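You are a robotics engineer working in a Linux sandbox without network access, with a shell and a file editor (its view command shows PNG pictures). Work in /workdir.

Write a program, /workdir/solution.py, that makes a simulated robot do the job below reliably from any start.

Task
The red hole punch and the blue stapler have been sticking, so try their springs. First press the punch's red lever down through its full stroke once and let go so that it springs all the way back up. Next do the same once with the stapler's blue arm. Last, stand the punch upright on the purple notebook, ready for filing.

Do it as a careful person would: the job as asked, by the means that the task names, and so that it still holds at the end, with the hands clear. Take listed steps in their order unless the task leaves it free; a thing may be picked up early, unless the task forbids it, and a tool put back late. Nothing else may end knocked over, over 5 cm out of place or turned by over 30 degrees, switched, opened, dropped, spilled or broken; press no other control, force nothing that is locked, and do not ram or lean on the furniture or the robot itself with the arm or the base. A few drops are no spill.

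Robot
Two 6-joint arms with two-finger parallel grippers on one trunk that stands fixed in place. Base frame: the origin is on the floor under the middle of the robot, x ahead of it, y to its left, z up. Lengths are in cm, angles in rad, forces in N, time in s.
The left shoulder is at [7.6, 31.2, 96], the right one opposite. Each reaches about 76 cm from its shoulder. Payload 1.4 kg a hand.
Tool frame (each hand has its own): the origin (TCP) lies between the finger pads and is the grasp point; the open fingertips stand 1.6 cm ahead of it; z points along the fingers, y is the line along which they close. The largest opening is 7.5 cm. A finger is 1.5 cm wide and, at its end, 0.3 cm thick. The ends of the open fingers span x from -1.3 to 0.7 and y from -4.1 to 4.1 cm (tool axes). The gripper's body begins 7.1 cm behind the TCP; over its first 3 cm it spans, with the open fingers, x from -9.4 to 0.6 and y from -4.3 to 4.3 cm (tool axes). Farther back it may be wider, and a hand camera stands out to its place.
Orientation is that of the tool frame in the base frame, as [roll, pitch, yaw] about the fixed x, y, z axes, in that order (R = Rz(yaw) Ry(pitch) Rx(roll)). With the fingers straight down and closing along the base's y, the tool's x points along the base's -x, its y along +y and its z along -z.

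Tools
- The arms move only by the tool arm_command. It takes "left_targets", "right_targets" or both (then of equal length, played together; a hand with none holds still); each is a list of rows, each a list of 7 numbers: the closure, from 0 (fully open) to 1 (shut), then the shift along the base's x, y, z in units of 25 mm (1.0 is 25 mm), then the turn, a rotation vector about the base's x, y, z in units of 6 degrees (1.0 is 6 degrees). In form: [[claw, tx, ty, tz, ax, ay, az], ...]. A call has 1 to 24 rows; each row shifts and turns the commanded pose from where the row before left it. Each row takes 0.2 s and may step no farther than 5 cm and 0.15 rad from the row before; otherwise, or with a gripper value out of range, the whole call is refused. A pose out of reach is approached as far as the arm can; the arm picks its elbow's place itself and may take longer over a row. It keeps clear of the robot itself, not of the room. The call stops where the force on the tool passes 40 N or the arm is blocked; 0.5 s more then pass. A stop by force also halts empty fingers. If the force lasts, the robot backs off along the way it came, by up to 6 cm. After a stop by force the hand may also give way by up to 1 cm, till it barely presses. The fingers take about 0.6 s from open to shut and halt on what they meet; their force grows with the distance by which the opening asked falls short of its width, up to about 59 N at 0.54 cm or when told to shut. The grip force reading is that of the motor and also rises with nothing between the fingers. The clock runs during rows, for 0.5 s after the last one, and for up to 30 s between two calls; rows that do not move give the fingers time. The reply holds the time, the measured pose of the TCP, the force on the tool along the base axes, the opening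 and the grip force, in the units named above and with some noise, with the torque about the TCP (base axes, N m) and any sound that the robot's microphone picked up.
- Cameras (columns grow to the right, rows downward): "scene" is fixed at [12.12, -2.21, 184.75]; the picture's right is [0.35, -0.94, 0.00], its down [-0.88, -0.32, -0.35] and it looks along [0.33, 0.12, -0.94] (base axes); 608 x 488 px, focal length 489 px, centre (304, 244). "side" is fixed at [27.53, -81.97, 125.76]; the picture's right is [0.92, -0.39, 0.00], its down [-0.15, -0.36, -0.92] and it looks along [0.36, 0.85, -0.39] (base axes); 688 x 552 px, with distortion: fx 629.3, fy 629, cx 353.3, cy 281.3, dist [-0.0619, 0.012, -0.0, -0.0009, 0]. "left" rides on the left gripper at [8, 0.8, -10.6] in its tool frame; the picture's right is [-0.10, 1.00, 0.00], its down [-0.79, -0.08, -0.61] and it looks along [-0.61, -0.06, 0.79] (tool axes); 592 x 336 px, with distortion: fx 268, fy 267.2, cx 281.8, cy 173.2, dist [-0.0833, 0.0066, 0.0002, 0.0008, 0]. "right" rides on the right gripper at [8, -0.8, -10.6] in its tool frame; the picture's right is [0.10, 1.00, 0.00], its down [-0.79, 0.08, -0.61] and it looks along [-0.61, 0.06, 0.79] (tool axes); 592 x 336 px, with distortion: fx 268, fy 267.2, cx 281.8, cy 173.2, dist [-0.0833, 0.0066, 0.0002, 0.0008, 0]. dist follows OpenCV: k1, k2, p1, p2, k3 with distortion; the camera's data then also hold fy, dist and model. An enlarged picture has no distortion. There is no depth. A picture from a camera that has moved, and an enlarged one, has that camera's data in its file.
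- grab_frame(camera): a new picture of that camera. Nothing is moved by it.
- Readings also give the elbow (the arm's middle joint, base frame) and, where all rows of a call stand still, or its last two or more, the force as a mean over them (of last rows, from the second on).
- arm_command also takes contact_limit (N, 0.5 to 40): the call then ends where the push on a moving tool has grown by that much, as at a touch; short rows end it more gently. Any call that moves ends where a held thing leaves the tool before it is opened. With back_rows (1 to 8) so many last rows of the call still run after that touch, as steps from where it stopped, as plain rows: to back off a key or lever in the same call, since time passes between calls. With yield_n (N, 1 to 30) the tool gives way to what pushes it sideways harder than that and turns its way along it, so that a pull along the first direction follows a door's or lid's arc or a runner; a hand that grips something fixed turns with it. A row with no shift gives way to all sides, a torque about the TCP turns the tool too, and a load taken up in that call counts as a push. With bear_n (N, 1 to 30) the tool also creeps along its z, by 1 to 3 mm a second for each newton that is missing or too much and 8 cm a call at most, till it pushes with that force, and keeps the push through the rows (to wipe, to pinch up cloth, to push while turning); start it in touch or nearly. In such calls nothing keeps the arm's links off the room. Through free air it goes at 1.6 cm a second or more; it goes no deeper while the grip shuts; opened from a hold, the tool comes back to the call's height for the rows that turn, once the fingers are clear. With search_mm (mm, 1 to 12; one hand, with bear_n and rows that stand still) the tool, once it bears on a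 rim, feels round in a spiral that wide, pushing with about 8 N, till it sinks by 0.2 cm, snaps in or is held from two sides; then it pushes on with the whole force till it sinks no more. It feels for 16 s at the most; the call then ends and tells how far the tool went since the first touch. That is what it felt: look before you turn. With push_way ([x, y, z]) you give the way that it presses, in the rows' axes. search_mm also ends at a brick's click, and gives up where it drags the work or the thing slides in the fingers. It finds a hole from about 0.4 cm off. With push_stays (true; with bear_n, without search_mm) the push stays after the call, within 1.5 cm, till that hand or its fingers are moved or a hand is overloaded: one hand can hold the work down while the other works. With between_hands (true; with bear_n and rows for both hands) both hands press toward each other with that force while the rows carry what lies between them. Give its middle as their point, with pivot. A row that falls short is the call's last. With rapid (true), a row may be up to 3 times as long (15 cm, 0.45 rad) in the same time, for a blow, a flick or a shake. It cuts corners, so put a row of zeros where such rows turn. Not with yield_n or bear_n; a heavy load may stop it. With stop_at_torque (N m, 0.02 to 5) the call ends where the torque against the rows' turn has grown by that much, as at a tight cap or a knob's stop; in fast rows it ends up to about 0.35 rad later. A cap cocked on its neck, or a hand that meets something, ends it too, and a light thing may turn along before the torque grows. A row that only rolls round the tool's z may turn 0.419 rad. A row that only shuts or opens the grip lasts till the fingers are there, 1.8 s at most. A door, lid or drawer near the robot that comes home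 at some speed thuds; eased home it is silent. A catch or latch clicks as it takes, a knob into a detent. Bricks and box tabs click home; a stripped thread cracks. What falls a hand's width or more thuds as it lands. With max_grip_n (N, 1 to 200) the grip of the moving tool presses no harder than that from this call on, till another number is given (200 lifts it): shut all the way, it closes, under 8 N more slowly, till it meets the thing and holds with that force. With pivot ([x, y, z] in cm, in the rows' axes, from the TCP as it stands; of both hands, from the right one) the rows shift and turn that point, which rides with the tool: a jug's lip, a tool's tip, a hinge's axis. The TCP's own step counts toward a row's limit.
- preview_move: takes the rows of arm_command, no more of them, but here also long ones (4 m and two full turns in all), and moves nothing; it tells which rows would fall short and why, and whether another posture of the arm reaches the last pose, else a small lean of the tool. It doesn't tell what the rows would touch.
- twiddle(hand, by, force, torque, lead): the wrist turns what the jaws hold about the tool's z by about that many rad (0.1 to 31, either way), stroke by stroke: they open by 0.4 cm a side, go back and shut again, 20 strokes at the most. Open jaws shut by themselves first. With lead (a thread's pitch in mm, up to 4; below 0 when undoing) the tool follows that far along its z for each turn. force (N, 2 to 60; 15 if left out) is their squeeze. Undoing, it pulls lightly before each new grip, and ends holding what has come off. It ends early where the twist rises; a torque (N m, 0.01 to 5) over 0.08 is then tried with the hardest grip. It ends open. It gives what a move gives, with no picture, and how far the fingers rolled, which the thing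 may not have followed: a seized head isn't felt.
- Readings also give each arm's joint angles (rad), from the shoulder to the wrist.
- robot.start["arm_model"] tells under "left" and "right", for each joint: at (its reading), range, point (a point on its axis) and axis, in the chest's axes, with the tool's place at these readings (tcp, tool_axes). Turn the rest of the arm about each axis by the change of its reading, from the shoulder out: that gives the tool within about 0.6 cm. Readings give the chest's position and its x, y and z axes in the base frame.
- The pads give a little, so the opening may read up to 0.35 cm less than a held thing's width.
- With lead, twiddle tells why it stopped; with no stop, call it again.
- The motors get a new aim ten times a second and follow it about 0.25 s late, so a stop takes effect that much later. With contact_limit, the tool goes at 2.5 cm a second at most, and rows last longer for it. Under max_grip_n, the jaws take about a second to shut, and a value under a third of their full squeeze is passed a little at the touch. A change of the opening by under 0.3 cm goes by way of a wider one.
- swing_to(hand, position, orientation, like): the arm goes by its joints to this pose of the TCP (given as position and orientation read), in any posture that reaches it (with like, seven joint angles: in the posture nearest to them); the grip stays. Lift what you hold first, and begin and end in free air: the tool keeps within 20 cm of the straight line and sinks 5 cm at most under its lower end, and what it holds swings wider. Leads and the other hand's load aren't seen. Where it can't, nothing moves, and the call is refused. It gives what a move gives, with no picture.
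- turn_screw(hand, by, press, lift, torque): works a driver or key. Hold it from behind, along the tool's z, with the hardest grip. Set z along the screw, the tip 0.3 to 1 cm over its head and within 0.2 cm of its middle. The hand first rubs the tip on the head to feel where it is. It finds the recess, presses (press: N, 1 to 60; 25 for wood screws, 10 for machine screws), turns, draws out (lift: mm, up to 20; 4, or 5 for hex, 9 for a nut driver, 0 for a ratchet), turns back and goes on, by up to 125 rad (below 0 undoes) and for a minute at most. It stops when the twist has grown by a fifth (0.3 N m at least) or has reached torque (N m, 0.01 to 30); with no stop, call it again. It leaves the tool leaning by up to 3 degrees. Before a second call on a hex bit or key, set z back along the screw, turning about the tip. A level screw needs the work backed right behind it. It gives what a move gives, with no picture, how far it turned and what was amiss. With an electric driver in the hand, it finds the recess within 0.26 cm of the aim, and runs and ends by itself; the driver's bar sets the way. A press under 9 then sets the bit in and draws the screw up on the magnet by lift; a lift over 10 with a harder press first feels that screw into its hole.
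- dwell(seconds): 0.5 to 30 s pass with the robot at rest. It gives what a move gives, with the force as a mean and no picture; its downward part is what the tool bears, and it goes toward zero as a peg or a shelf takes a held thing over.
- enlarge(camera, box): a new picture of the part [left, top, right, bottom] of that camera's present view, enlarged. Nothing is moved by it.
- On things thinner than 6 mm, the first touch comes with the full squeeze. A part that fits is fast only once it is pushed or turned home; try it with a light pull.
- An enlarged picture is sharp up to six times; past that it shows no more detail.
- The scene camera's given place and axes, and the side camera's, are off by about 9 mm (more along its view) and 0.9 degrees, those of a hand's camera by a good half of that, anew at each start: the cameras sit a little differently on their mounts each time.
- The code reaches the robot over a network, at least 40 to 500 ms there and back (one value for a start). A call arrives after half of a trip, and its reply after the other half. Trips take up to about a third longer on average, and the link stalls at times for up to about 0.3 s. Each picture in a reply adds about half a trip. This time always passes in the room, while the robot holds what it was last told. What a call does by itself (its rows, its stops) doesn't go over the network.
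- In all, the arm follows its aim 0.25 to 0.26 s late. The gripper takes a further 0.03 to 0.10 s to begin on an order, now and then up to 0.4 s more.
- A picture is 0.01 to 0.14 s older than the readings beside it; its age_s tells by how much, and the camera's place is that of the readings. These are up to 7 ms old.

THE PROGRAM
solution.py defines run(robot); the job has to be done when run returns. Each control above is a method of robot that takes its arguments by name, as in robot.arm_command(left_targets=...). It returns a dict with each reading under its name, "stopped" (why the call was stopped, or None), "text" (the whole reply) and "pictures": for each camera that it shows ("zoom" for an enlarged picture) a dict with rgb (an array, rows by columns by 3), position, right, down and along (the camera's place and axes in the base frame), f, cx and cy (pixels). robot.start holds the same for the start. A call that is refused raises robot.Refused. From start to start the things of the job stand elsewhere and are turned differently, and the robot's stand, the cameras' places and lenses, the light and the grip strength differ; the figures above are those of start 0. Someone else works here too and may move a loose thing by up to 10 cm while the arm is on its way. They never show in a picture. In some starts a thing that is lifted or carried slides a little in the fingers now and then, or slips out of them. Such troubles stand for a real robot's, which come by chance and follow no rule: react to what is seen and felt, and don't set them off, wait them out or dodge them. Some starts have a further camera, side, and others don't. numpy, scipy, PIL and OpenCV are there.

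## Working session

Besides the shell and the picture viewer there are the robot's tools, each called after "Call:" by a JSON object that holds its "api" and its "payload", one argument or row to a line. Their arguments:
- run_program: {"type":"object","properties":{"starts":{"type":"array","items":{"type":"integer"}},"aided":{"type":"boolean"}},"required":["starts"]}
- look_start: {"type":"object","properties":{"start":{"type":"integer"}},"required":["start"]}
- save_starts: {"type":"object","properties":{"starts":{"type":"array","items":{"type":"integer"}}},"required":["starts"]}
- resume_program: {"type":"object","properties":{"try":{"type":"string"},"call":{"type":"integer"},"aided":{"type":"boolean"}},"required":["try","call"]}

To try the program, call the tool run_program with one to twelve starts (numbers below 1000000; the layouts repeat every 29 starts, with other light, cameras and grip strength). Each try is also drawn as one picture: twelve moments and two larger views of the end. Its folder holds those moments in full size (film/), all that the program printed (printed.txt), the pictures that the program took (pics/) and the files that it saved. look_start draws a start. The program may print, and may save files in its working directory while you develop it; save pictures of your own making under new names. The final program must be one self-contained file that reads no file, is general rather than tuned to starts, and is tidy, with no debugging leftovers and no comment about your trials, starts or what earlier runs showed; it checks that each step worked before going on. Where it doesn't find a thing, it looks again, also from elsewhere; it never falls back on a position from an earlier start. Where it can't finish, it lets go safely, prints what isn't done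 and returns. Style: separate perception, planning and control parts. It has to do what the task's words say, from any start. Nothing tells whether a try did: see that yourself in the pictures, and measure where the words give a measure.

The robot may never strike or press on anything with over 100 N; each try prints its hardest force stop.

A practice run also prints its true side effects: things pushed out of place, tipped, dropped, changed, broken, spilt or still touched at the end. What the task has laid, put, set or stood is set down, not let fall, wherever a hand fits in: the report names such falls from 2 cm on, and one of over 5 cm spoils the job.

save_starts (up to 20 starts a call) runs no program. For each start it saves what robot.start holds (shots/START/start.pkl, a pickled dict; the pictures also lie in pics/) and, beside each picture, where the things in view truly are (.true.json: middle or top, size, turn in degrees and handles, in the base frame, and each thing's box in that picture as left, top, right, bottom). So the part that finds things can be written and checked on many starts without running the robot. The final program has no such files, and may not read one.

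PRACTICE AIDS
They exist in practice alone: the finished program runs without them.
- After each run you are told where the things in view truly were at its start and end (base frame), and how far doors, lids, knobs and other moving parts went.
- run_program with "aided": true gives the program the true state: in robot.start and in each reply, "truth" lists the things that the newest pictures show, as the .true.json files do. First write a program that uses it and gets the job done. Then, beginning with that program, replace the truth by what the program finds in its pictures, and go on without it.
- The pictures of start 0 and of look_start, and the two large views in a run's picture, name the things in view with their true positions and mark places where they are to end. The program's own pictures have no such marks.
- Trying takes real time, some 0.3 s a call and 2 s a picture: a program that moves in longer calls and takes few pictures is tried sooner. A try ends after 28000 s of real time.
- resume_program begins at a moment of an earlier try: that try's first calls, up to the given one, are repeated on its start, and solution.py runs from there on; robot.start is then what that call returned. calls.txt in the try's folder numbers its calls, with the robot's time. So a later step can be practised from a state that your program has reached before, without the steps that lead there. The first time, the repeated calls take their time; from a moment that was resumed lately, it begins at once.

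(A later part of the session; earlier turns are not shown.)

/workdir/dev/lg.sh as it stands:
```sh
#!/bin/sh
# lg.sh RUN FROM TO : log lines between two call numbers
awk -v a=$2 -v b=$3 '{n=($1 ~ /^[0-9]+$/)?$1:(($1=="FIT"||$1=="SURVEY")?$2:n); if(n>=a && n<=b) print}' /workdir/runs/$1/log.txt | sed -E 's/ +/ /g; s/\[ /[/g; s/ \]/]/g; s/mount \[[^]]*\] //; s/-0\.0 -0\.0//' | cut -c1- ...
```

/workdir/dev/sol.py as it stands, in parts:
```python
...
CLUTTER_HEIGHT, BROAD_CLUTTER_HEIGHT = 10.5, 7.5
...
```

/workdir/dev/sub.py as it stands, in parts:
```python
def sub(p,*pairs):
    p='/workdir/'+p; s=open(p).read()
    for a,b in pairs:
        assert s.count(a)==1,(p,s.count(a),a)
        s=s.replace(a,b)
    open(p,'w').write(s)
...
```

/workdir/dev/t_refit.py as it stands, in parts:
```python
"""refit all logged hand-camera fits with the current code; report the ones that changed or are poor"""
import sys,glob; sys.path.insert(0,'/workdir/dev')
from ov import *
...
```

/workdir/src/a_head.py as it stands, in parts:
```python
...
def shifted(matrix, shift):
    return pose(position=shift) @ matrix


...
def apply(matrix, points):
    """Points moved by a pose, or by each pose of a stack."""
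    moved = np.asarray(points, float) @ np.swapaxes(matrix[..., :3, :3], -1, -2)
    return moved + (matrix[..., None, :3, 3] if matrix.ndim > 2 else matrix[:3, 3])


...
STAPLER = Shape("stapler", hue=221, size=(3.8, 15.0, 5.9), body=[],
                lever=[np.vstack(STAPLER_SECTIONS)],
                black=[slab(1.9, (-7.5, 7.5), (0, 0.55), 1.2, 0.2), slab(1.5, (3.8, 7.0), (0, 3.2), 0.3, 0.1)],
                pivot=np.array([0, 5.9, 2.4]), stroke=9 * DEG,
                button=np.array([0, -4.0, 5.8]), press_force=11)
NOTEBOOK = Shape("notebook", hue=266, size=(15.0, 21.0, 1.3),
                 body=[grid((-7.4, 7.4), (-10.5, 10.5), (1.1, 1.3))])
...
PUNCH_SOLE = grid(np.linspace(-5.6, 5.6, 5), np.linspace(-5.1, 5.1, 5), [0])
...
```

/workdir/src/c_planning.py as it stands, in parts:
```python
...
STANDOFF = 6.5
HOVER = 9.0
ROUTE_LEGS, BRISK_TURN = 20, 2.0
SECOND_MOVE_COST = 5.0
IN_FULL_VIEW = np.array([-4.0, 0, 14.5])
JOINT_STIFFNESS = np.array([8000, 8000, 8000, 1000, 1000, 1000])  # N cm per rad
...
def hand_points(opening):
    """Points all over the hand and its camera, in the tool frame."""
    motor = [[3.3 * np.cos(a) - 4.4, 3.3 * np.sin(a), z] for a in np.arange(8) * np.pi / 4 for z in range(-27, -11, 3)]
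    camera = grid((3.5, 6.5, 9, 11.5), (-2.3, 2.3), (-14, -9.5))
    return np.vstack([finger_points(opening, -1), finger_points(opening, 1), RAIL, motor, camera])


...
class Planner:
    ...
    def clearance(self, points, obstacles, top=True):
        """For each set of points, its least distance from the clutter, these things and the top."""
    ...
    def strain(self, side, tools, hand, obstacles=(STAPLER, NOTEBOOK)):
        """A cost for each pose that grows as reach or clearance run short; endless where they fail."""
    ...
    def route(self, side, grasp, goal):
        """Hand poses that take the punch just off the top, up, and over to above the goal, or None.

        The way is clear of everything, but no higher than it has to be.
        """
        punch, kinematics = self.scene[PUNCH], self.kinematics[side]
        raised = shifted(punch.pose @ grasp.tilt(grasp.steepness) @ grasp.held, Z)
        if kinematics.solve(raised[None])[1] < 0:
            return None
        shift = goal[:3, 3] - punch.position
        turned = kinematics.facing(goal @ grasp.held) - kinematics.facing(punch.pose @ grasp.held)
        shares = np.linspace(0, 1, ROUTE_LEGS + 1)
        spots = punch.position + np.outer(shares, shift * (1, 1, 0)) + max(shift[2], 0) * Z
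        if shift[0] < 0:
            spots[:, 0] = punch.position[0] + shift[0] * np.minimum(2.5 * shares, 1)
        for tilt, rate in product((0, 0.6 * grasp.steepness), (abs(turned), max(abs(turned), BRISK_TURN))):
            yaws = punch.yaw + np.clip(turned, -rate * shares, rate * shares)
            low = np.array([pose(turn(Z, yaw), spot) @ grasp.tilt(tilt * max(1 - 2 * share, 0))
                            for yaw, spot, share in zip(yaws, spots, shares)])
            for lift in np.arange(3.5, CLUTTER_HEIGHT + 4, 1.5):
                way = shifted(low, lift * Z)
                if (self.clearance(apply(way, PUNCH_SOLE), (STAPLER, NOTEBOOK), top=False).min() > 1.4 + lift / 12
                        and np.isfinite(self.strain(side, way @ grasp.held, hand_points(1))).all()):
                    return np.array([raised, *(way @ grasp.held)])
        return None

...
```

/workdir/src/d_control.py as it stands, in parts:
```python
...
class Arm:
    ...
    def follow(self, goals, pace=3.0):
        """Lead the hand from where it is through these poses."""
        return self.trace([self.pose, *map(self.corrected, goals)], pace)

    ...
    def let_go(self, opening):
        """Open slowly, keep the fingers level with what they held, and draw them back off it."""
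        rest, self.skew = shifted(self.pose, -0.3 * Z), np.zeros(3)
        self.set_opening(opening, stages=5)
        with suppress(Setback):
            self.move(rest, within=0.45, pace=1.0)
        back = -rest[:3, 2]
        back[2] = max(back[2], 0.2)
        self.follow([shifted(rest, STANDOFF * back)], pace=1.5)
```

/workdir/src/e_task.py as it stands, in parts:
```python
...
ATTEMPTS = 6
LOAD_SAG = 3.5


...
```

View /workdir/runs/021_start2/film.png

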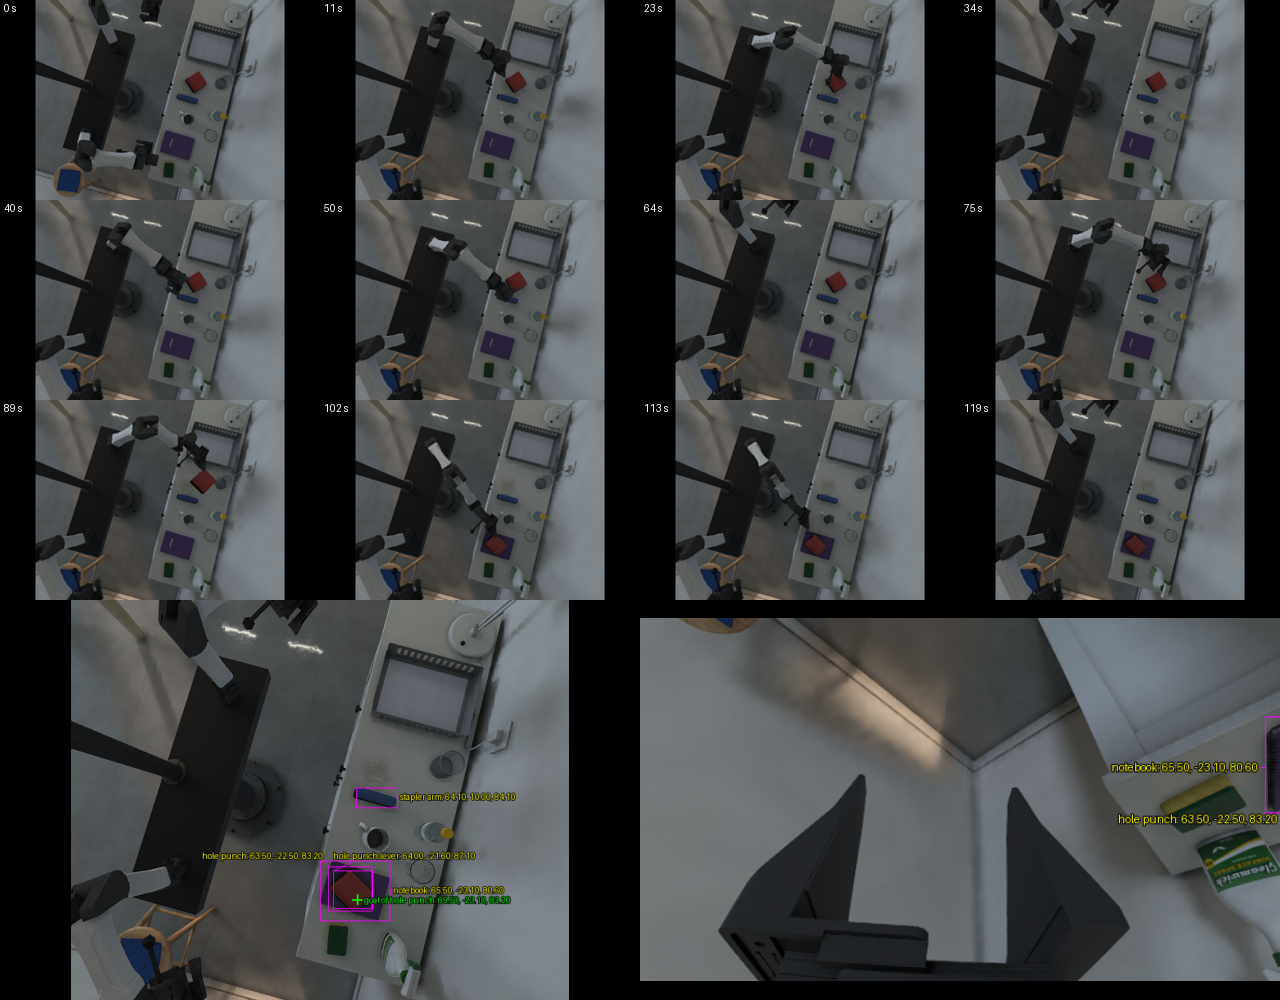

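```bash
cd /workdir && cat > /tmp/e4.py <<'EOF'
import sys; sys.path.insert(0,'/workdir/dev')
from sub import *
sub('src/c_planning.py',
("ROUTE_LEGS, BRISK_TURN = 20, 2.0\n","ROUTE_LEGS, BRISK_TURN = 20, 2.0\nLOAD_SAG = 4.0\n"),
("""            for lift in np.arange(3.5, CLUTTER_HEIGHT + 4, 1.5):
                way = shifted(low, lift * Z)
                if (self.clearance(apply(way, PUNCH_SOLE), (STAPLER, NOTEBOOK), top=False).min() > 1.4 + lift / 12
                        and np.isfinite(self.strain(side, way @ grasp.held, hand_points(1))).all()):
                    return np.array([raised, *(way @ grasp.held)])
""","""            for lift in np.arange(0.5, CLUTTER_HEIGHT + 3, 1.5):
                sagged = shifted(low, lift * Z)
                way = shifted(sagged, LOAD_SAG * Z) @ grasp.held
                if (self.clearance(apply(sagged, PUNCH_SOLE), (STAPLER, NOTEBOOK), top=False).min() > 1.4
                        and np.isfinite(self.strain(side, way, hand_points(1))).all()):
                    return np.array([raised, *way])
"""),
("The way is clear of everything, but no higher than it has to be.","The way is clear of everything even if the arm sags, but no higher than it has to be."))
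sub('src/e_task.py',("LOAD_SAG = 3.5\n",""))
sub('src/d_control.py',
("""        back[2] = max(back[2], 0.2)
        self.follow([shifted(rest, STANDOFF * back)], pace=1.5)
""","""        back[2] = max(back[2], 0.25)
        self.follow([shifted(rest, 4.5 * back), shifted(rest, STANDOFF * back + 2 * Z)], pace=1.5)
"""))
EOF
python3 /tmp/e4.py; sh dev/build.sh dev/dbg.py; python3 dev/t_plan.py | tail -n +2
```

```text
1 l60/-30 l65/0 [62.6 21.5] b99: l d-90/m55/u ->NB b50 h16 0.7s 1.5s
2 l55/-35 l55/0 [66.7 22.7] b-133: l d105/m55/n ->NB b-120 h16 0.7s 1.2s
3 l75/0 l65/0 [53.4 26.9] b-58: l d29/m0/n ->NB b-70 h16 1.0s 2.1s
4 l65/0 l65/0 [56.1 25.2] b99: r d-44/m10/n ->NB b20 h16 0.9s 1.8s
5 l60/0 l50/40 [61.5 31.5] b-63: l d59/m10/n ->NB b-90 h16 0.7s 2.3s
6 l70/0 l60/0 [52.  19.6] b87: r d-29/m10/n ->NB b0 h16 0.8s 1.7s
7 l50/0 l60/-30 [69.2 24.6] b-25: l d15/m10/u ->[59.2 16.6] b0 h14 | r d15/m0/n ->NB b-20 h16 0.6s 3.8s
8 l60/0 l65/0 [63.4 27.3] b28: l d-15/m0/u ->NB b-20 h16 0.9s 1.2s
9 l65/0 l60/0 [60.9 27. ] b31: l d-15/m0/u ->NB b-10 h16 0.5s 1.4s
10 l55/-35 l60/0 [66.7 17.7] b83: r d-59/m10/n ->NB b30 h16 0.5s 1.3s
11 l70/0 l55/0 [59.  24.9] b-19: l d0/m0/n ->NB b-20 h16 0.5s 1.4s
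12 l75/0 l65/0 [51.4 24.4] b-102: l d90/m35/n ->NB b-130 h16 0.9s 1.9s
13 l75/0 l65/0 [54.3 20.7] b18: r d0/m0/n ->NB b-20 h16 0.9s 2.5s
14 l65/0 l65/0 [58.4 28.5] b66: l d-44/m0/u ->NB b30 h16 0.8s 1.8s
```

Call:
{"api": "run_program", "payload": {
  "starts": [0,1,3,7,10,12],
  "aided": true
}}

```text
start 0: the program ran to its end; ended at 125 s after 89 calls; force stops 0; side effects: none; picture: runs/022_start0/film.png
truly, at the start (base frame, cm): hole punch lever middle [55.7, 20.6, 85.8], turned to -0.0 degrees (shut 0.0, open 16.0); stapler arm middle [59.1, 5.0, 84.1], turned to -0.0 degrees (shut 0.0, open 9.0); hole punch middle [56.6, 20.1, 81.9], turned -120.0 degrees; notebook middle [63.3, -27.9, 80.6], turned 0.0 degrees; mug middle [60.7, -8.0, 84.7], turned 150.0 degrees
truly, at the end (base frame, cm): hole punch lever middle [63.2, -26.6, 87.1], turned to -0.0 degrees (shut 0.0, open 16.0); stapler arm middle [59.1, 5.0, 84.1], turned to -0.0 degrees (shut 0.0, open 9.0); hole punch middle [63.6, -27.5, 83.2], turned -158.0 degrees; notebook middle [63.3, -27.9, 80.6], turned 0.0 degrees; sponge middle [58.7, -45.0, 81.6]
truly, parts that move: hole punch lever turns from 0 (shut) to 16 (open) degrees: -0 at the start, -0 to 16 on the way, -0 at the end; stapler arm turns from 0 (shut) to 9 (open) degrees: -0 at the start, -0 to 9 on the way, -0 at the end; top sideboard drawer slides from 0 (shut) to 308 (open) mm: 0 at the start, 0 to 0 on the way, 0 at the end; spray bottle trigger turns from 0 (shut) to 20 (open) degrees: -0 at the start, -0 to -0 on the way, -0 at the end
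Done.

start 1: the program ran to its end; ended at 133 s after 107 calls; force stops 0; side effects: none; picture: runs/022_start1/film.png
truly, at the start (base frame, cm): hole punch lever middle [62.8, 20.5, 85.8], turned to -0.0 degrees (shut 0.0, open 16.0); stapler arm middle [59.1, 10.0, 84.1], turned to -0.0 degrees (shut 0.0, open 9.0); hole punch middle [62.6, 21.5, 81.9], turned 10.0 degrees; notebook middle [60.7, -21.8, 80.6], turned 174.0 degrees; sponge middle [58.7, -40.0, 81.6]; mug middle [60.7, -3.0, 84.7], turned 150.0 degrees; spray bottle middle [76.7, -38.0, 93.5], turned -90.0 degrees; stapler middle [59.0, 10.0, 81.6], turned 0.0 degrees; spray bottle trigger middle [76.7, -34.3, 102.5], turned to -0.0 degrees (shut 0.0, open 20.0); tumbler middle [78.7, -10.0, 84.6], turned 0.0 degrees
truly, at the end (base frame, cm): hole punch lever middle [61.5, -22.7, 87.1], turned to -0.0 degrees (shut 0.0, open 16.0); stapler arm middle [59.1, 10.0, 84.1], turned to -0.0 degrees (shut 0.0, open 9.0); hole punch middle [61.9, -21.7, 83.2], turned -20.0 degrees; notebook middle [60.7, -21.8, 80.6], turned 174.0 degrees; sponge middle [58.7, -40.0, 81.6]
truly, parts that move: hole punch lever turns from 0 (shut) to 16 (open) degrees: -0 at the start, -0 to 16 on the way, -0 at the end; stapler arm turns from 0 (shut) to 9 (open) degrees: -0 at the start, -0 to 9 on the way, -0 at the end; spray bottle trigger turns from 0 (shut) to 20 (open) degrees: -0 at the start, -0 to -0 on the way, -0 at the end; top sideboard drawer slides from 0 (shut) to 308 (open) mm: 0 at the start, 0 to 0 on the way, 0 at the end
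Trying again: the hole punch has been moved
Done.

start 3: the program ran to its end; ended at 125 s after 99 calls; force stops 0; side effects: none; picture: runs/022_start3/film.png
truly, at the start (base frame, cm): hole punch lever middle [52.8, 27.8, 85.8], turned to -0.0 degrees (shut 0.0, open 16.0); stapler arm middle [59.1, 10.0, 84.1], turned to -0.0 degrees (shut 0.0, open 9.0); hole punch middle [53.4, 26.9, 81.9], turned -147.0 degrees; notebook middle [57.3, -21.0, 80.6], turned 101.0 degrees; sponge middle [58.7, -40.0, 81.6]; mug middle [60.7, -3.0, 84.7], turned 150.0 degrees; spray bottle middle [76.7, -38.0, 93.5], turned -90.0 degrees; tumbler middle [78.7, -10.0, 84.6], turned 0.0 degrees
truly, at the end (base frame, cm): hole punch lever middle [55.8, -18.9, 87.1], turned to -0.0 degrees (shut 0.0, open 16.0); stapler arm middle [59.1, 10.0, 84.1], turned to -0.0 degrees (shut 0.0, open 9.0); hole punch middle [56.2, -19.9, 83.2], turned -160.0 degrees; notebook middle [57.3, -21.0, 80.6], turned 101.0 degrees; sponge middle [58.7, -40.0, 81.6]
truly, parts that move: hole punch lever turns from 0 (shut) to 16 (open) degrees: -0 at the start, -0 to 16 on the way, -0 at the end; stapler arm turns from 0 (shut) to 9 (open) degrees: -0 at the start, -0 to 9 on the way, -0 at the end; top sideboard drawer slides from 0 (shut) to 308 (open) mm: 0 at the start, 0 to 0 on the way, 0 at the end; spray bottle trigger turns from 0 (shut) to 20 (open) degrees: -0 at the start, -0 to -0 on the way, -0 at the end
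Trying again: the hole punch has been moved
Done.

start 7: the program ran to its end; ended at 227 s after 125 calls; force stops 0; side effects: none; picture: runs/022_start7/film.png
truly, at the start (base frame, cm): hole punch lever middle [68.3, 25.0, 85.8], turned to -0.0 degrees (shut 0.0, open 16.0); stapler arm middle [64.1, 5.0, 84.1], turned to -0.0 degrees (shut 0.0, open 9.0); hole punch middle [69.2, 24.6, 81.9], turned -115.0 degrees; notebook middle [66.0, -27.0, 80.6], turned 0.0 degrees; sponge middle [63.7, -45.0, 81.6]; mug middle [65.7, -8.0, 84.7], turned 150.0 degrees; spray bottle middle [81.7, -43.0, 93.5], turned -90.0 degrees; stapler middle [64.0, 5.0, 81.6], turned 0.0 degrees
truly, at the end (base frame, cm): hole punch lever middle [66.1, -26.5, 87.1], turned to -0.0 degrees (shut 0.0, open 16.0); stapler arm middle [64.2, 5.0, 84.1], turned to -0.0 degrees (shut 0.0, open 9.0); hole punch middle [66.7, -27.3, 83.2], turned -142.0 degrees; notebook middle [66.0, -27.0, 80.6], turned 0.0 degrees
truly, parts that move: hole punch lever turns from 0 (shut) to 16 (open) degrees: -0 at the start, -0 to 16 on the way, -0 at the end; stapler arm turns from 0 (shut) to 9 (open) degrees: -0 at the start, -0 to 9 on the way, -0 at the end; spray bottle trigger turns from 0 (shut) to 20 (open) degrees: -0 at the start, -0 to -0 on the way, -0 at the end; top sideboard drawer slides from 0 (shut) to 308 (open) mm: 0 at the start, 0 to 0 on the way, 0 at the end
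Done.

start 10: the program ran to its end; ended at 230 s after 128 calls; force stops 0; side effects: none; picture: runs/022_start10/film.png
truly, at the start (base frame, cm): hole punch lever middle [66.6, 16.7, 85.8], turned to -0.0 degrees (shut 0.0, open 16.0); stapler arm middle [59.1, 5.0, 84.1], turned to -0.0 degrees (shut 0.0, open 9.0); hole punch middle [66.7, 17.7, 81.9], turned -7.0 degrees; notebook middle [59.8, -25.1, 80.6], turned 100.0 degrees; mug middle [60.7, -8.0, 84.7], turned 150.0 degrees
truly, at the end (base frame, cm): hole punch lever middle [58.1, -25.5, 87.1], turned to -0.0 degrees (shut 0.0, open 16.0); stapler arm middle [59.1, 5.0, 84.1], turned to -0.0 degrees (shut 0.0, open 9.0); hole punch middle [59.2, -25.3, 83.2], turned -83.0 degrees; notebook middle [59.8, -25.1, 80.6], turned 99.0 degrees; sponge middle [58.7, -45.0, 81.6]
truly, parts that move: hole punch lever turns from 0 (shut) to 16 (open) degrees: -0 at the start, -0 to 16 on the way, -0 at the end; stapler arm turns from 0 (shut) to 9 (open) degrees: -0 at the start, -0 to 9 on the way, -0 at the end; top sideboard drawer slides from 0 (shut) to 308 (open) mm: 0 at the start, 0 to 0 on the way, 0 at the end; spray bottle trigger turns from 0 (shut) to 20 (open) degrees: -0 at the start, -0 to -0 on the way, -0 at the end
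Trying again: cannot reach the notebook
Done.

start 12: the program ran to its end; ended at 121 s after 89 calls; force stops 0; side effects: none; picture: runs/022_start12/film.png
truly, at the start (base frame, cm): hole punch lever middle [51.6, 25.4, 85.8], turned to -0.0 degrees (shut 0.0, open 16.0); stapler arm middle [59.1, 10.0, 84.1], turned to -0.0 degrees (shut 0.0, open 9.0); hole punch middle [51.4, 24.4, 81.9], turned 169.0 degrees; notebook middle [58.0, -22.8, 80.6], turned 98.0 degrees; sponge middle [58.7, -40.0, 81.6]; mug middle [60.7, -3.0, 84.7], turned 150.0 degrees; spray bottle middle [76.7, -38.0, 93.5], turned -90.0 degrees; spray bottle trigger middle [76.7, -34.3, 102.5], turned to -0.0 degrees (shut 0.0, open 20.0); tumbler middle [78.7, -10.0, 84.6], turned 0.0 degrees
truly, at the end (base frame, cm): hole punch lever middle [57.9, -21.9, 87.1], turned to -0.0 degrees (shut 0.0, open 16.0); stapler arm middle [59.1, 10.0, 84.1], turned to -0.0 degrees (shut 0.0, open 9.0); hole punch middle [57.3, -22.7, 83.2], turned 143.0 degrees; notebook middle [58.0, -22.8, 80.6], turned 98.0 degrees; sponge middle [58.7, -40.0, 81.6]
truly, parts that move: hole punch lever turns from 0 (shut) to 16 (open) degrees: -0 at the start, -0 to 16 on the way, -0 at the end; stapler arm turns from 0 (shut) to 9 (open) degrees: -0 at the start, -0 to 9 on the way, -0 at the end; spray bottle trigger turns from 0 (shut) to 20 (open) degrees: -0 at the start, -0 to -0 on the way, -0 at the end; top sideboard drawer slides from 0 (shut) to 308 (open) mm: 0 at the start, 0 to 0 on the way, 0 at the end
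Done.
```

```bash
cd /workdir; python3 dev/sum.py 022; sh dev/lg.sh 022_start10 50 128 190
```

```text
022_start0 left s65 0.00 | P16.0@16.4N/16.5#21 | left s60 0.00 | S9.0@3.1N/12.2#44 | right d44/m0/n final [ 63.65 -27.97 81.29] yaw -160 h 16.3 | >>> Done.
022_start1 left s60 -0.50 | >>> Trying again: the hole punch has been moved | left s50 -0.64 | P16.0@16.5N/18.1#40 | left s65 0.00 | S9.0@7.6N/12.8#63 | left d-90/m35/n final [ 59.96 -20.86 81.34] yaw -10 h 16.2 | tilt37#87 | >>> Done.
022_start3 left s75 0.00 | >>> Trying again: the hole punch has been moved | left s75 0.00 | P16.0@14.4N/18.1#38 | left s65 0.00 | S9.0@6.5N/10.6#61 | left d29/m0/n final [ 56.65 -20.92 81.3 ] yaw -160 h 16.3 | BLOCK#88 | >>> Done.
022_start7 left s60 0.50 | P16.0@18.6N/18.6#26 | left s60 -0.50 | S9.0@5.7N/10.5#47 | left d15/m10/u aside [59.47 16.73 80. ] yaw -90 h 16.6 | tilt14#70 | right d29/m0/n final [ 66.06 -26.63 81.33] yaw -140 h 16.4 | >>> Done.
022_start10 left s55 -0.57 | P16.0@15.9N/18.4#22 | left s60 0.00 | S9.0@3.1N/11.4#45 | left d-90/m35/u final [ 59.95 -23.78 81.28] yaw -40 h 16.2 | tilt38#69 | tilt33#87 | >>> Trying again: cannot reach the notebook | right d-44/m0/n final [ 60.03 -23.83 81.28] yaw -80 h 16.3 | >>> Done.
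022_start12 left s75 0.00 | P16.0@15.7N/18.2#23 | left s65 0.00 | S9.0@6.1N/10.4#46 | left d90/m35/n final [ 56.29 -22.69 81.31] yaw 140 h 16.2 | tilt39#70 | >>> Done.
 50 l [4.31 -1.21 11.47] -> [54.93 5.7 92.64] F [1.7 -2.6 0.9] w 0.0 sl59 P[66.7, 17.7, 81.9] y-7 t0  
 51 l [-5.31 4.01 1.5] -> [49.64 9.72 93.18] F [7.5 -3.5 1.5] w 0.0 sl61 P[66.7, 17.7, 81.9] y-7 t0  
 52 l [0. 0. 0.] -> [49.61 9.7 92.98] F [4.3 -2.4 0.7] w 7.48 sl61 P[66.7, 17.7, 81.9] y-7 t0  
FIT 53 stapler [59.62 5.69 79.91] yaw -85.4 ang -0.3 skew [3.07 -1.09 0.72] m 0.95 c 21 d [0.4 0.72 -0.17] ERR [0.62 0.69 -0.09] 4.6
FIT 53 stapler [59.62 5.68 80.09] yaw -85.4 ang 0.2 skew [2.83 -1.48 0.75] m 0.95 c 26 d [0.39 0.71 0.] ERR [0.62 0.68 0.09] 4.6
 54 l [0. 0. 3.52] -> [49.69 9.79 96.31] F [-2. 0.6 -2.] w 7.48 sl61 P[66.7, 17.7, 81.9] y-7 t0  
 55 l swing -> [22.2 52.37 99.89] F [4. 3.6 2.6] w 7.48 sl75 P[66.7, 17.7, 81.9] y-7 t0  
SURVEY 57 hole punch [67.07 18.45 79.99] y-8 m0.95; stapler [59.49 5.78 79.99] y-90 m0.97; notebook [59.95 -23.78 79.98] y100 m0.99; off [0.45 0.99 0.] front [-0.01 46.36]
PLAN left d-90/m35/u final [59.95 -23.78 81.28] yaw -40 h 16.2
 58 l swing -> [55.43 18.21 95.78] F [2. -2.2 2.8] w 7.48 sl33 P[66.7, 17.7, 81.9] y-7 t0  
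FIT 59 hole punch [67.15 18.14 79.46] yaw -4.4 ang 0.0 skew [3.2 0.23 -0.49] m 0.99 c 6 d [0.08 -0.31 -0.53] ERR [0.45 0.44 -0.54] 2.6
 60 l [0. 0. 0.] -> [55.32 18.15 95.62] F [0.5 -0.5 1.7] w 5.38 sl33 P[66.7, 17.7, 81.9] y-7 t0  
 61 l [2.53 -1.4 -5.71] -> [57.58 17. 89.5] F [-5.5 3.1 0.7] w 5.38 sl34 P[66.7, 17.7, 81.9] y-7 t0  
FIT 62 hole punch [67.2 17.9 79.68] yaw -4.7 ang -0.0 skew [3.43 -0.12 -0.06] m 0.98 c 7 d [0.05 -0.23 0.22] ERR [0.5 0.2 -0.32] 2.3
 63 l [2.48 -0.98 -0.89] -> [60.09 16.03 88.73] F [-6.3 3.1 1.4] w 5.38 sl33 P[66.7, 17.7, 81.9] y-7 t0  
FIT 64 hole punch [67.16 17.85 79.74] yaw -4.6 ang -0.0 skew [3.35 -0.15 0.02] m 0.99 c 5 d [-0.04 -0.06 0.06] ERR [0.46 0.15 -0.26] 2.4
 65 l [3. -0.81 -2.18] -> [63.03 15.01 86.49] F [-8.6 2.5 2.5] w 5.38 sl33 P[66.7, 17.7, 81.9] y-7 t0  
 66 l [0. 0. 0.] -> [64.19 14.98 88.02] F [-2.7 0.6 1.2] w 1.88 sl29 P[67.3, 17.9, 82.8] y-11 t10 (far_down -1 side -10)  
 67 l [1.93 0.22 9.33] -> [64.21 15.45 91.64] F [-0.9 0.6 -5.8] w 0.92 sl38 P[65.2, 18.0, 85.2] y-21 t37 (far_down 5 side -37)  
 68 l [0. 0. 0.] -> [64.16 15.45 91.7] F [0.9 -0.5 -5.1] w 0.91 sl39 P[65.1, 18.0, 85.2] y-22 t38 (far_down 5 side -37)  
 69 l [-1.23 -0.27 10.91] -> [64.07 15.03 102.72] F [3.6 -1.6 -3.] w 0.91 sl1 P[68.2, 17.9, 98.1] y-10 t2 (far_down -3 side 0)  
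 70 l [-1.14 0.15 -0.11] -> [62.99 15.24 101.32] F [4.3 -1.2 -4.3] w 0.91 sl1 P[67.1, 18.1, 96.6] y-9 t3 (far_down -3 side -1)  
 71 l [-0.06 -0.06 1.29] -> [62.88 15.04 101.75] F [-2. 1.3 -6.6] w 0.91 sl1 P[66.9, 17.9, 97.0] y-9 t2 (far_down -1 side 0)  
 72 l [-7.92 -38.55 1.12] -> [55.14 -23.58 103.97] F [-10.3 14.6 -2.9] w 0.91 sl-4 P[60.5, -24.1, 98.8] y-44 t4 (far_down -3 side 4)  
FIT 73 hole punch [60.95 -23.45 97.52] yaw -38.0 ang -0.0 skew [3.48 -0.6 0.78] m 0.97 c 21 d [0.82 0.37 0.13] ERR [0.45 0.65 1.22] 6.0
FIT 73 notebook [60.13 -24.72 80.36] yaw 100.9 ang 0.0 skew [4.65 -0.2 -0.24] m 0.88 c 0 d [0.18 -0.94 0.38] ERR [0.33 0.38 0.36] 0.9
FIT 73 notebook [55.99 -30.55 80.06] yaw 94.6 ang -0.0 skew [3.18 2.25 0.18] m 0.01 c 8 d [3.05 0.23 0.07] ERR [-3.81 -5.45 0.06] -5.4
FIT 73 notebook [55.78 -25.65 80.14] yaw 102.6 ang -0.0 skew [4.66 1.35 -0.36] m 0.86 c 1 d [2.83 -1.87 0.15] ERR [-4.02 -0.55 0.14] 2.6
FIT 73 notebook [55.72 -23.47 80.29] yaw 98.5 ang 0.0 skew [6.92 1.68 0.18] m 0.75 c 4 d [2.77 -6.69 0.31] ERR [-4.08 1.63 0.29] -1.5
FIT 73 notebook [57.84 -30.89 79.92] yaw 92.8 ang -0.0 skew [2.77 -0.45 1.06] m 0.01 c 8 d [-2.11 -0.11 -0.06] ERR [-1.96 -5.79 -0.08] -7.2
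FIT 73 notebook [60.29 -25.32 80.05] yaw 102.5 ang 0.0 skew [4.32 -0.08 -0.1] m 0.79 c 0 d [0.34 -1.54 0.07] ERR [0.49 -0.22 0.05] 2.5
FIT 73 notebook [61.35 -23.14 80.25] yaw 102.4 ang -0.0 skew [6.73 1.07 0.44] m 0.88 c 3 d [1.4 -6.36 0.26] ERR [1.55 1.96 0.25] 2.4
FIT 73 notebook [66.15 -27.08 79.79] yaw 102.1 ang 0.0 skew [1.03 -1.83 -0.81] m 0.89 c 1 d [-0.8 3.71 -0.19] ERR [6.35 -1.98 -0.21] 2.1
FIT 73 notebook [67.07 -24.28 80.01] yaw 103.0 ang 0.0 skew [3.72 -0.3 -0.17] m 0.87 c 0 d [0.12 -0.5 0.02] ERR [7.27 0.82 0.01] 3.0
FIT 73 notebook [68.32 -21.75 80.2] yaw 105.5 ang 0.0 skew [5.96 1.31 0.64] m 0.90 c 2 d [1.37 -4.96 0.22] ERR [8.52 3.35 0.2] 5.5
 74 l [7.79 38.76 -1.36] -> [62.5 15.34 103.89] F [-6.2 2.5 -2.1] w 0.91 sl-1 P[66.7, 17.9, 99.4] y-10 t3 (far_down -3 side 2)  
 75 l [2.52 0.09 -9.01] -> [63.57 15.49 94.93] F [-6.4 1.8 -3.2] w 0.91 sl33 P[65.0, 17.7, 88.5] y-21 t32 (far_down 6 side -32)  
 76 l [1.45 -0.06 -0.05] -> [65.05 15.47 94.79] F [-7.5 2.1 -4.2] w 0.91 sl33 P[66.5, 17.7, 88.4] y-21 t32 (far_down 5 side -32)  
 77 l [0. 0. -0.8] -> [65.13 15.43 94.55] F [0.3 -0.4 -1.] w 0.91 sl33 P[66.6, 17.7, 88.1] y-21 t32 (far_down 5 side -32)  
 78 l [0. 0. -0.8] -> [65.12 15.44 93.74] F [-0.2 -1. -0.3] w 0.91 sl33 P[66.6, 17.7, 87.3] y-21 t33 (far_down 5 side -32)  
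 79 l [0. 0. -0.8] -> [65.03 15.48 92.84] F [-0.1 -0.2 -0.9] w 0.91 sl33 P[66.5, 17.7, 86.4] y-21 t33 (far_down 6 side -32)  
 80 l [0. 0. -0.8] -> [65.07 15.47 92.1] F [0.3 -0.6 -0.8] w 0.91 sl33 P[66.5, 17.7, 85.7] y-21 t33 (far_down 6 side -32)  
 81 l [0. 0. -0.8] -> [64.98 15.49 91.3] F [0.6 -0.6 -0.9] w 0.91 sl33 P[66.4, 17.8, 84.9] y-21 t33 (far_down 5 side -32)  
 82 l [0. 0. -0.8] -> [65.26 15.39 91.16] F [-1.8 0.2 0.4] w 0.91 sl32 P[66.8, 17.7, 84.8] y-21 t32 (far_down 5 side -31)  
 83 l [0. 0. -0.8] -> [65.53 15.35 91.01] F [-0.2 -0.1 1.4] w 0.91 sl31 P[67.2, 17.7, 84.7] y-21 t30 (far_down 4 side -30)  
 84 l [-1.16 0.02 -2.65] -> [65.49 15.26 90.86] F [-0.6 -0.5 3.6] w 0.91 sl31 P[67.2, 17.6, 84.7] y-21 t30 (far_down 5 side -30)  
 85 l [0. 0. 0.] -> [65.47 15.23 90.85] F [-0.1 -0.4 2.6] w 0.92 sl31 P[67.2, 17.6, 84.7] y-20 t30 (far_down 4 side -30)  
 86 l [-2.44 -0.13 -3.66] -> [64.68 14.7 89.88] F [5. -2.6 0.9] w 0.94 sl27 P[66.9, 17.4, 84.2] y-17 t26 (far_down -0 side -26)  
 87 l [0. 0. 0.] -> [63.08 15.02 87.04] F [0.1 -0.5 1.1] w 5.39 sl33 P[65.9, 17.5, 81.9] y-14 t0  
 88 l [1.6 -0.32 2.54] -> [63.61 14.79 87.74] F [-5.5 1.2 1.2] w 5.4 sl31 P[66.0, 17.4, 82.0] y-13 t1 (far_down 1 side -1)  
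 89 l [1.07 -0.09 1.84] -> [64.6 14.52 89.29] F [-5. 1.6 0.5] w 5.4 sl27 P[66.4, 17.3, 82.7] y-12 t9 (far_down 0 side -9)  
 90 l [-5.51 1.71 5.24] -> [60.39 16.34 95.9] F [4.2 -1.2 -0.6] w 5.39 sl23 P[64.8, 18.2, 81.9] y-22 t0  
>>> Trying again: cannot reach the notebook
 91 l swing -> [21.95 52.08 99.54] F [2.4 1. -1.3] w 5.39 sl75 P[64.8, 18.2, 81.9] y-22 t0  
 92 l [0. 0. 0.] -> [21.97 52.04 99.7] F [0.6 0.1 -1.2] w 7.49 sl76 P[64.8, 18.2, 81.9] y-22 t0  
SURVEY 94 hole punch [65.26 18.88 80.] y-22 m0.99; stapler [59.56 5.73 79.99] y-90 m0.97; notebook [60.03 -23.83 79.98] y100 m0.99; off [0.53 0.94 0.] front [-0.01 46.37]
PLAN right d-44/m0/n final [60.03 -23.83 81.28] yaw -80 h 16.3
 95 r swing -> [54.65 14.85 96.91] F [-0.6 -0.3 -1.3] w 7.5 sl9 P[64.8, 18.2, 81.9] y-22 t0  
FIT 96 hole punch [64.97 18.78 80.47] yaw -19.3 ang -0.0 skew [-0.83 -0.44 1.21] m 0.96 c 26 d [-0.29 -0.1 0.47] ERR [0.17 0.58 0.47] 2.7
 97 r [0. 0. 0.] -> [54.86 14.61 97.05] F [-2.6 -3. 1.2] w 4.2 sl9 P[64.8, 18.2, 81.9] y-22 t0  
 98 r [0.09 -0.56 -8.87] -> [54.97 14.09 88.47] F [-4.3 -5.7 4.3] w 4.2 sl9 P[64.8, 18.2, 81.9] y-22 t0  
FIT 99 hole punch [64.99 18.97 80.94] yaw -18.2 ang -0.0 skew [-0.03 -2.5 0.9] m 0.81 c 53 d [0.02 0.19 0.47] ERR [0.19 0.77 0.94] 3.8
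 100 r [2.48 1.12 -0.25] -> [57.42 15.06 88.34] F [-6.8 -8.5 4.2] w 4.2 sl11 P[64.8, 18.2, 81.9] y-22 t0  
FIT 101 hole punch [64.9 18.68 80.91] yaw -16.3 ang -0.0 skew [-0.86 -2.5 0.78] m 0.95 c 37 d [-0.09 -0.28 -0.02] ERR [0.1 0.48 0.91] 5.7
 102 r [3.39 1.38 -0.75] -> [60.71 16.69 87.56] F [-2.7 -2.5 2.6] w 4.2 sl11 P[64.8, 18.2, 81.9] y-22 t0  
 103 r [0. 0. 0.] -> [60.75 16.68 87.3] F [-1.6 -0.7 1.1] w 0.9 sl12 P[64.8, 18.2, 82.0] y-22 t1 (far_down -0 side -1) 0.3 -0.0 
 104 r [-0. 0. 5.] -> [60.6 16.51 88.35] F [3.9 4.2 -6.2] w 0.9 sl15 P[64.4, 17.9, 82.5] y-22 t4 (far_down 2 side -3)  
 105 r [0. 0. 0.] -> [60.66 16.43 88.34] F [5.7 6.8 -5.6] w 0.9 sl16 P[64.3, 17.8, 82.5] y-22 t4 (far_down 4 side -3)  
 106 r [0.15 0.01 15.54] -> [61.11 16.52 100.57] F [3.9 3.6 -5.7] w 0.9 sl16 P[65.3, 18.7, 94.1] y-20 t6 (far_down 3 side -5)  
 107 r [-0.3 -0.08 3.31] -> [61.15 16.71 103.26] F [8.5 8.5 -4.6] w 0.9 sl12 P[65.9, 19.0, 97.2] y-20 t2 (far_down -0 side -2)  
 108 r [-4.94 -37.86 -0.3] -> [56.29 -21.09 107.64] F [6.9 5.7 -3.7] w 0.9 sl4 P[60.9, -24.4, 103.3] y-78 t6 (far_down -3 side 5)  
FIT 109 hole punch [61.44 -24.14 101.01] yaw -76.3 ang -0.0 skew [3.17 1.83 0.66] m 0.93 c 23 d [1.31 -0.4 0.05] ERR [0.54 0.26 0.51] 1.7
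FIT 109 notebook [60.19 -24.82 80.24] yaw 100.4 ang 0.0 skew [-0.68 -1.03 0.73] m 1.00 c 2 d [0.16 -0.99 0.25] ERR [0.39 0.28 0.24] 0.4
 110 r [-1.04 -0.36 -14.47] -> [55.07 -21.62 94.52] F [-2. -0.2 0.] w 0.9 sl8 P[59.4, -25.0, 89.9] y-82 t3 (far_down -3 side 1)  
 111 r [0.18 0.17 -1.35] -> [54.99 -21.58 92.69] F [-5.6 -2.2 -1.5] w 0.9 sl9 P[59.2, -25.2, 88.0] y-82 t1 (far_down -1 side 1)  
 112 r [0. 0. -0.8] -> [54.99 -21.53 92.14] F [-2.7 -1.5 -0.8] w 0.9 sl9 P[59.2, -25.2, 87.4] y-82 t1 (far_down -1 side 1)  
 113 r [0. 0. -0.8] -> [55. -21.52 91.43] F [-2.8 -1.4 -1.1] w 0.9 sl9 P[59.2, -25.1, 86.7] y-82 t1 (far_down -1 side 1)  
 114 r [0. 0. -0.8] -> [54.99 -21.52 90.72] F [-1.6 -0.3 -1.] w 0.9 sl9 P[59.2, -25.1, 86.0] y-82 t1 (far_down -1 side 1)  
 115 r [0. 0. -0.8] -> [54.97 -21.55 89.79] F [-2. -1. -0.5] w 0.9 sl9 P[59.2, -25.1, 85.1] y-82 t1 (far_down -1 side 1)  
 116 r [0. 0. -0.8] -> [54.91 -21.54 89.01] F [-2. -0.6 -0.8] w 0.9 sl9 P[59.1, -25.2, 84.3] y-82 t1 (far_down -1 side 1)  
 117 r [0. 0. -0.8] -> [54.87 -21.6 88.11] F [-2.3 -1. -1.4] w 0.9 sl9 P[59.1, -25.2, 83.4] y-82 t1 (far_down -1 side 1)  
 118 r [0. 0. -0.8] -> [54.94 -21.63 88.04] F [-5.5 -2.4 1.2] w 0.9 sl9 P[59.2, -25.2, 83.4] y-83 t2 (far_down -2 side 1)  
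 119 r [0. 0. -0.8] -> [54.92 -21.66 87.8] F [-5.4 -2. 3.5] w 0.9 sl8 P[59.2, -25.3, 83.4] y-83 t1 (far_down -3 side 1) 1.8 -0.0 
 120 r [-0.11 -0.08 -1.18] -> [55.02 -21.62 87.53] F [-5.9 -1.7 5.9] w 0.9 sl8 P[59.2, -25.3, 83.3] y-83 t1 (far_down -3 side 1) 3.3 -0.0 
 121 r [0. 0. 0.] -> [55.02 -21.58 87.6] F [0.2 0.1 0.2] w 4.56 sl8 P[59.2, -25.3, 83.2] y-83 t0  
 122 r [0. -0.04 -0.37] -> [54.98 -21.65 87.18] F [-2.1 -1.1 1.9] w 4.56 sl8 P[59.2, -25.3, 83.2] y-83 t0  
 123 r [-4.87 4.2 3.67] -> [50.33 -17.61 89.61] F [1.1 -1.2 -1.5] w 4.56 sl8 P[59.2, -25.3, 83.2] y-83 t0  
 124 r [0. 0. 6.89] -> [50.09 -17.8 96.23] F [0.9 -1.5 -3.1] w 4.56 sl8 P[59.2, -25.3, 83.2] y-83 t0  
 125 r swing -> [22.1 -52.2 99.73] F [2.5 -3.4 1.8] w 4.56 sl75 P[59.2, -25.3, 83.2] y-83 t0  
 126 r [0. 0. 0.] -> [22.13 -52.15 99.8] F [1.3 -1. -0.3] w 7.46 sl75 P[59.2, -25.3, 83.2] y-83 t0  
SURVEY 128 hole punch [59.44 -24.38 81.3] y-83 m0.94; stapler [59.43 5.67 79.99] y-90 m0.97; notebook [59.9 -23.87 79.97] y100 m0.98; off [0.39 0.89 0.] front [-0.02 46.19]
>>> Done.
```

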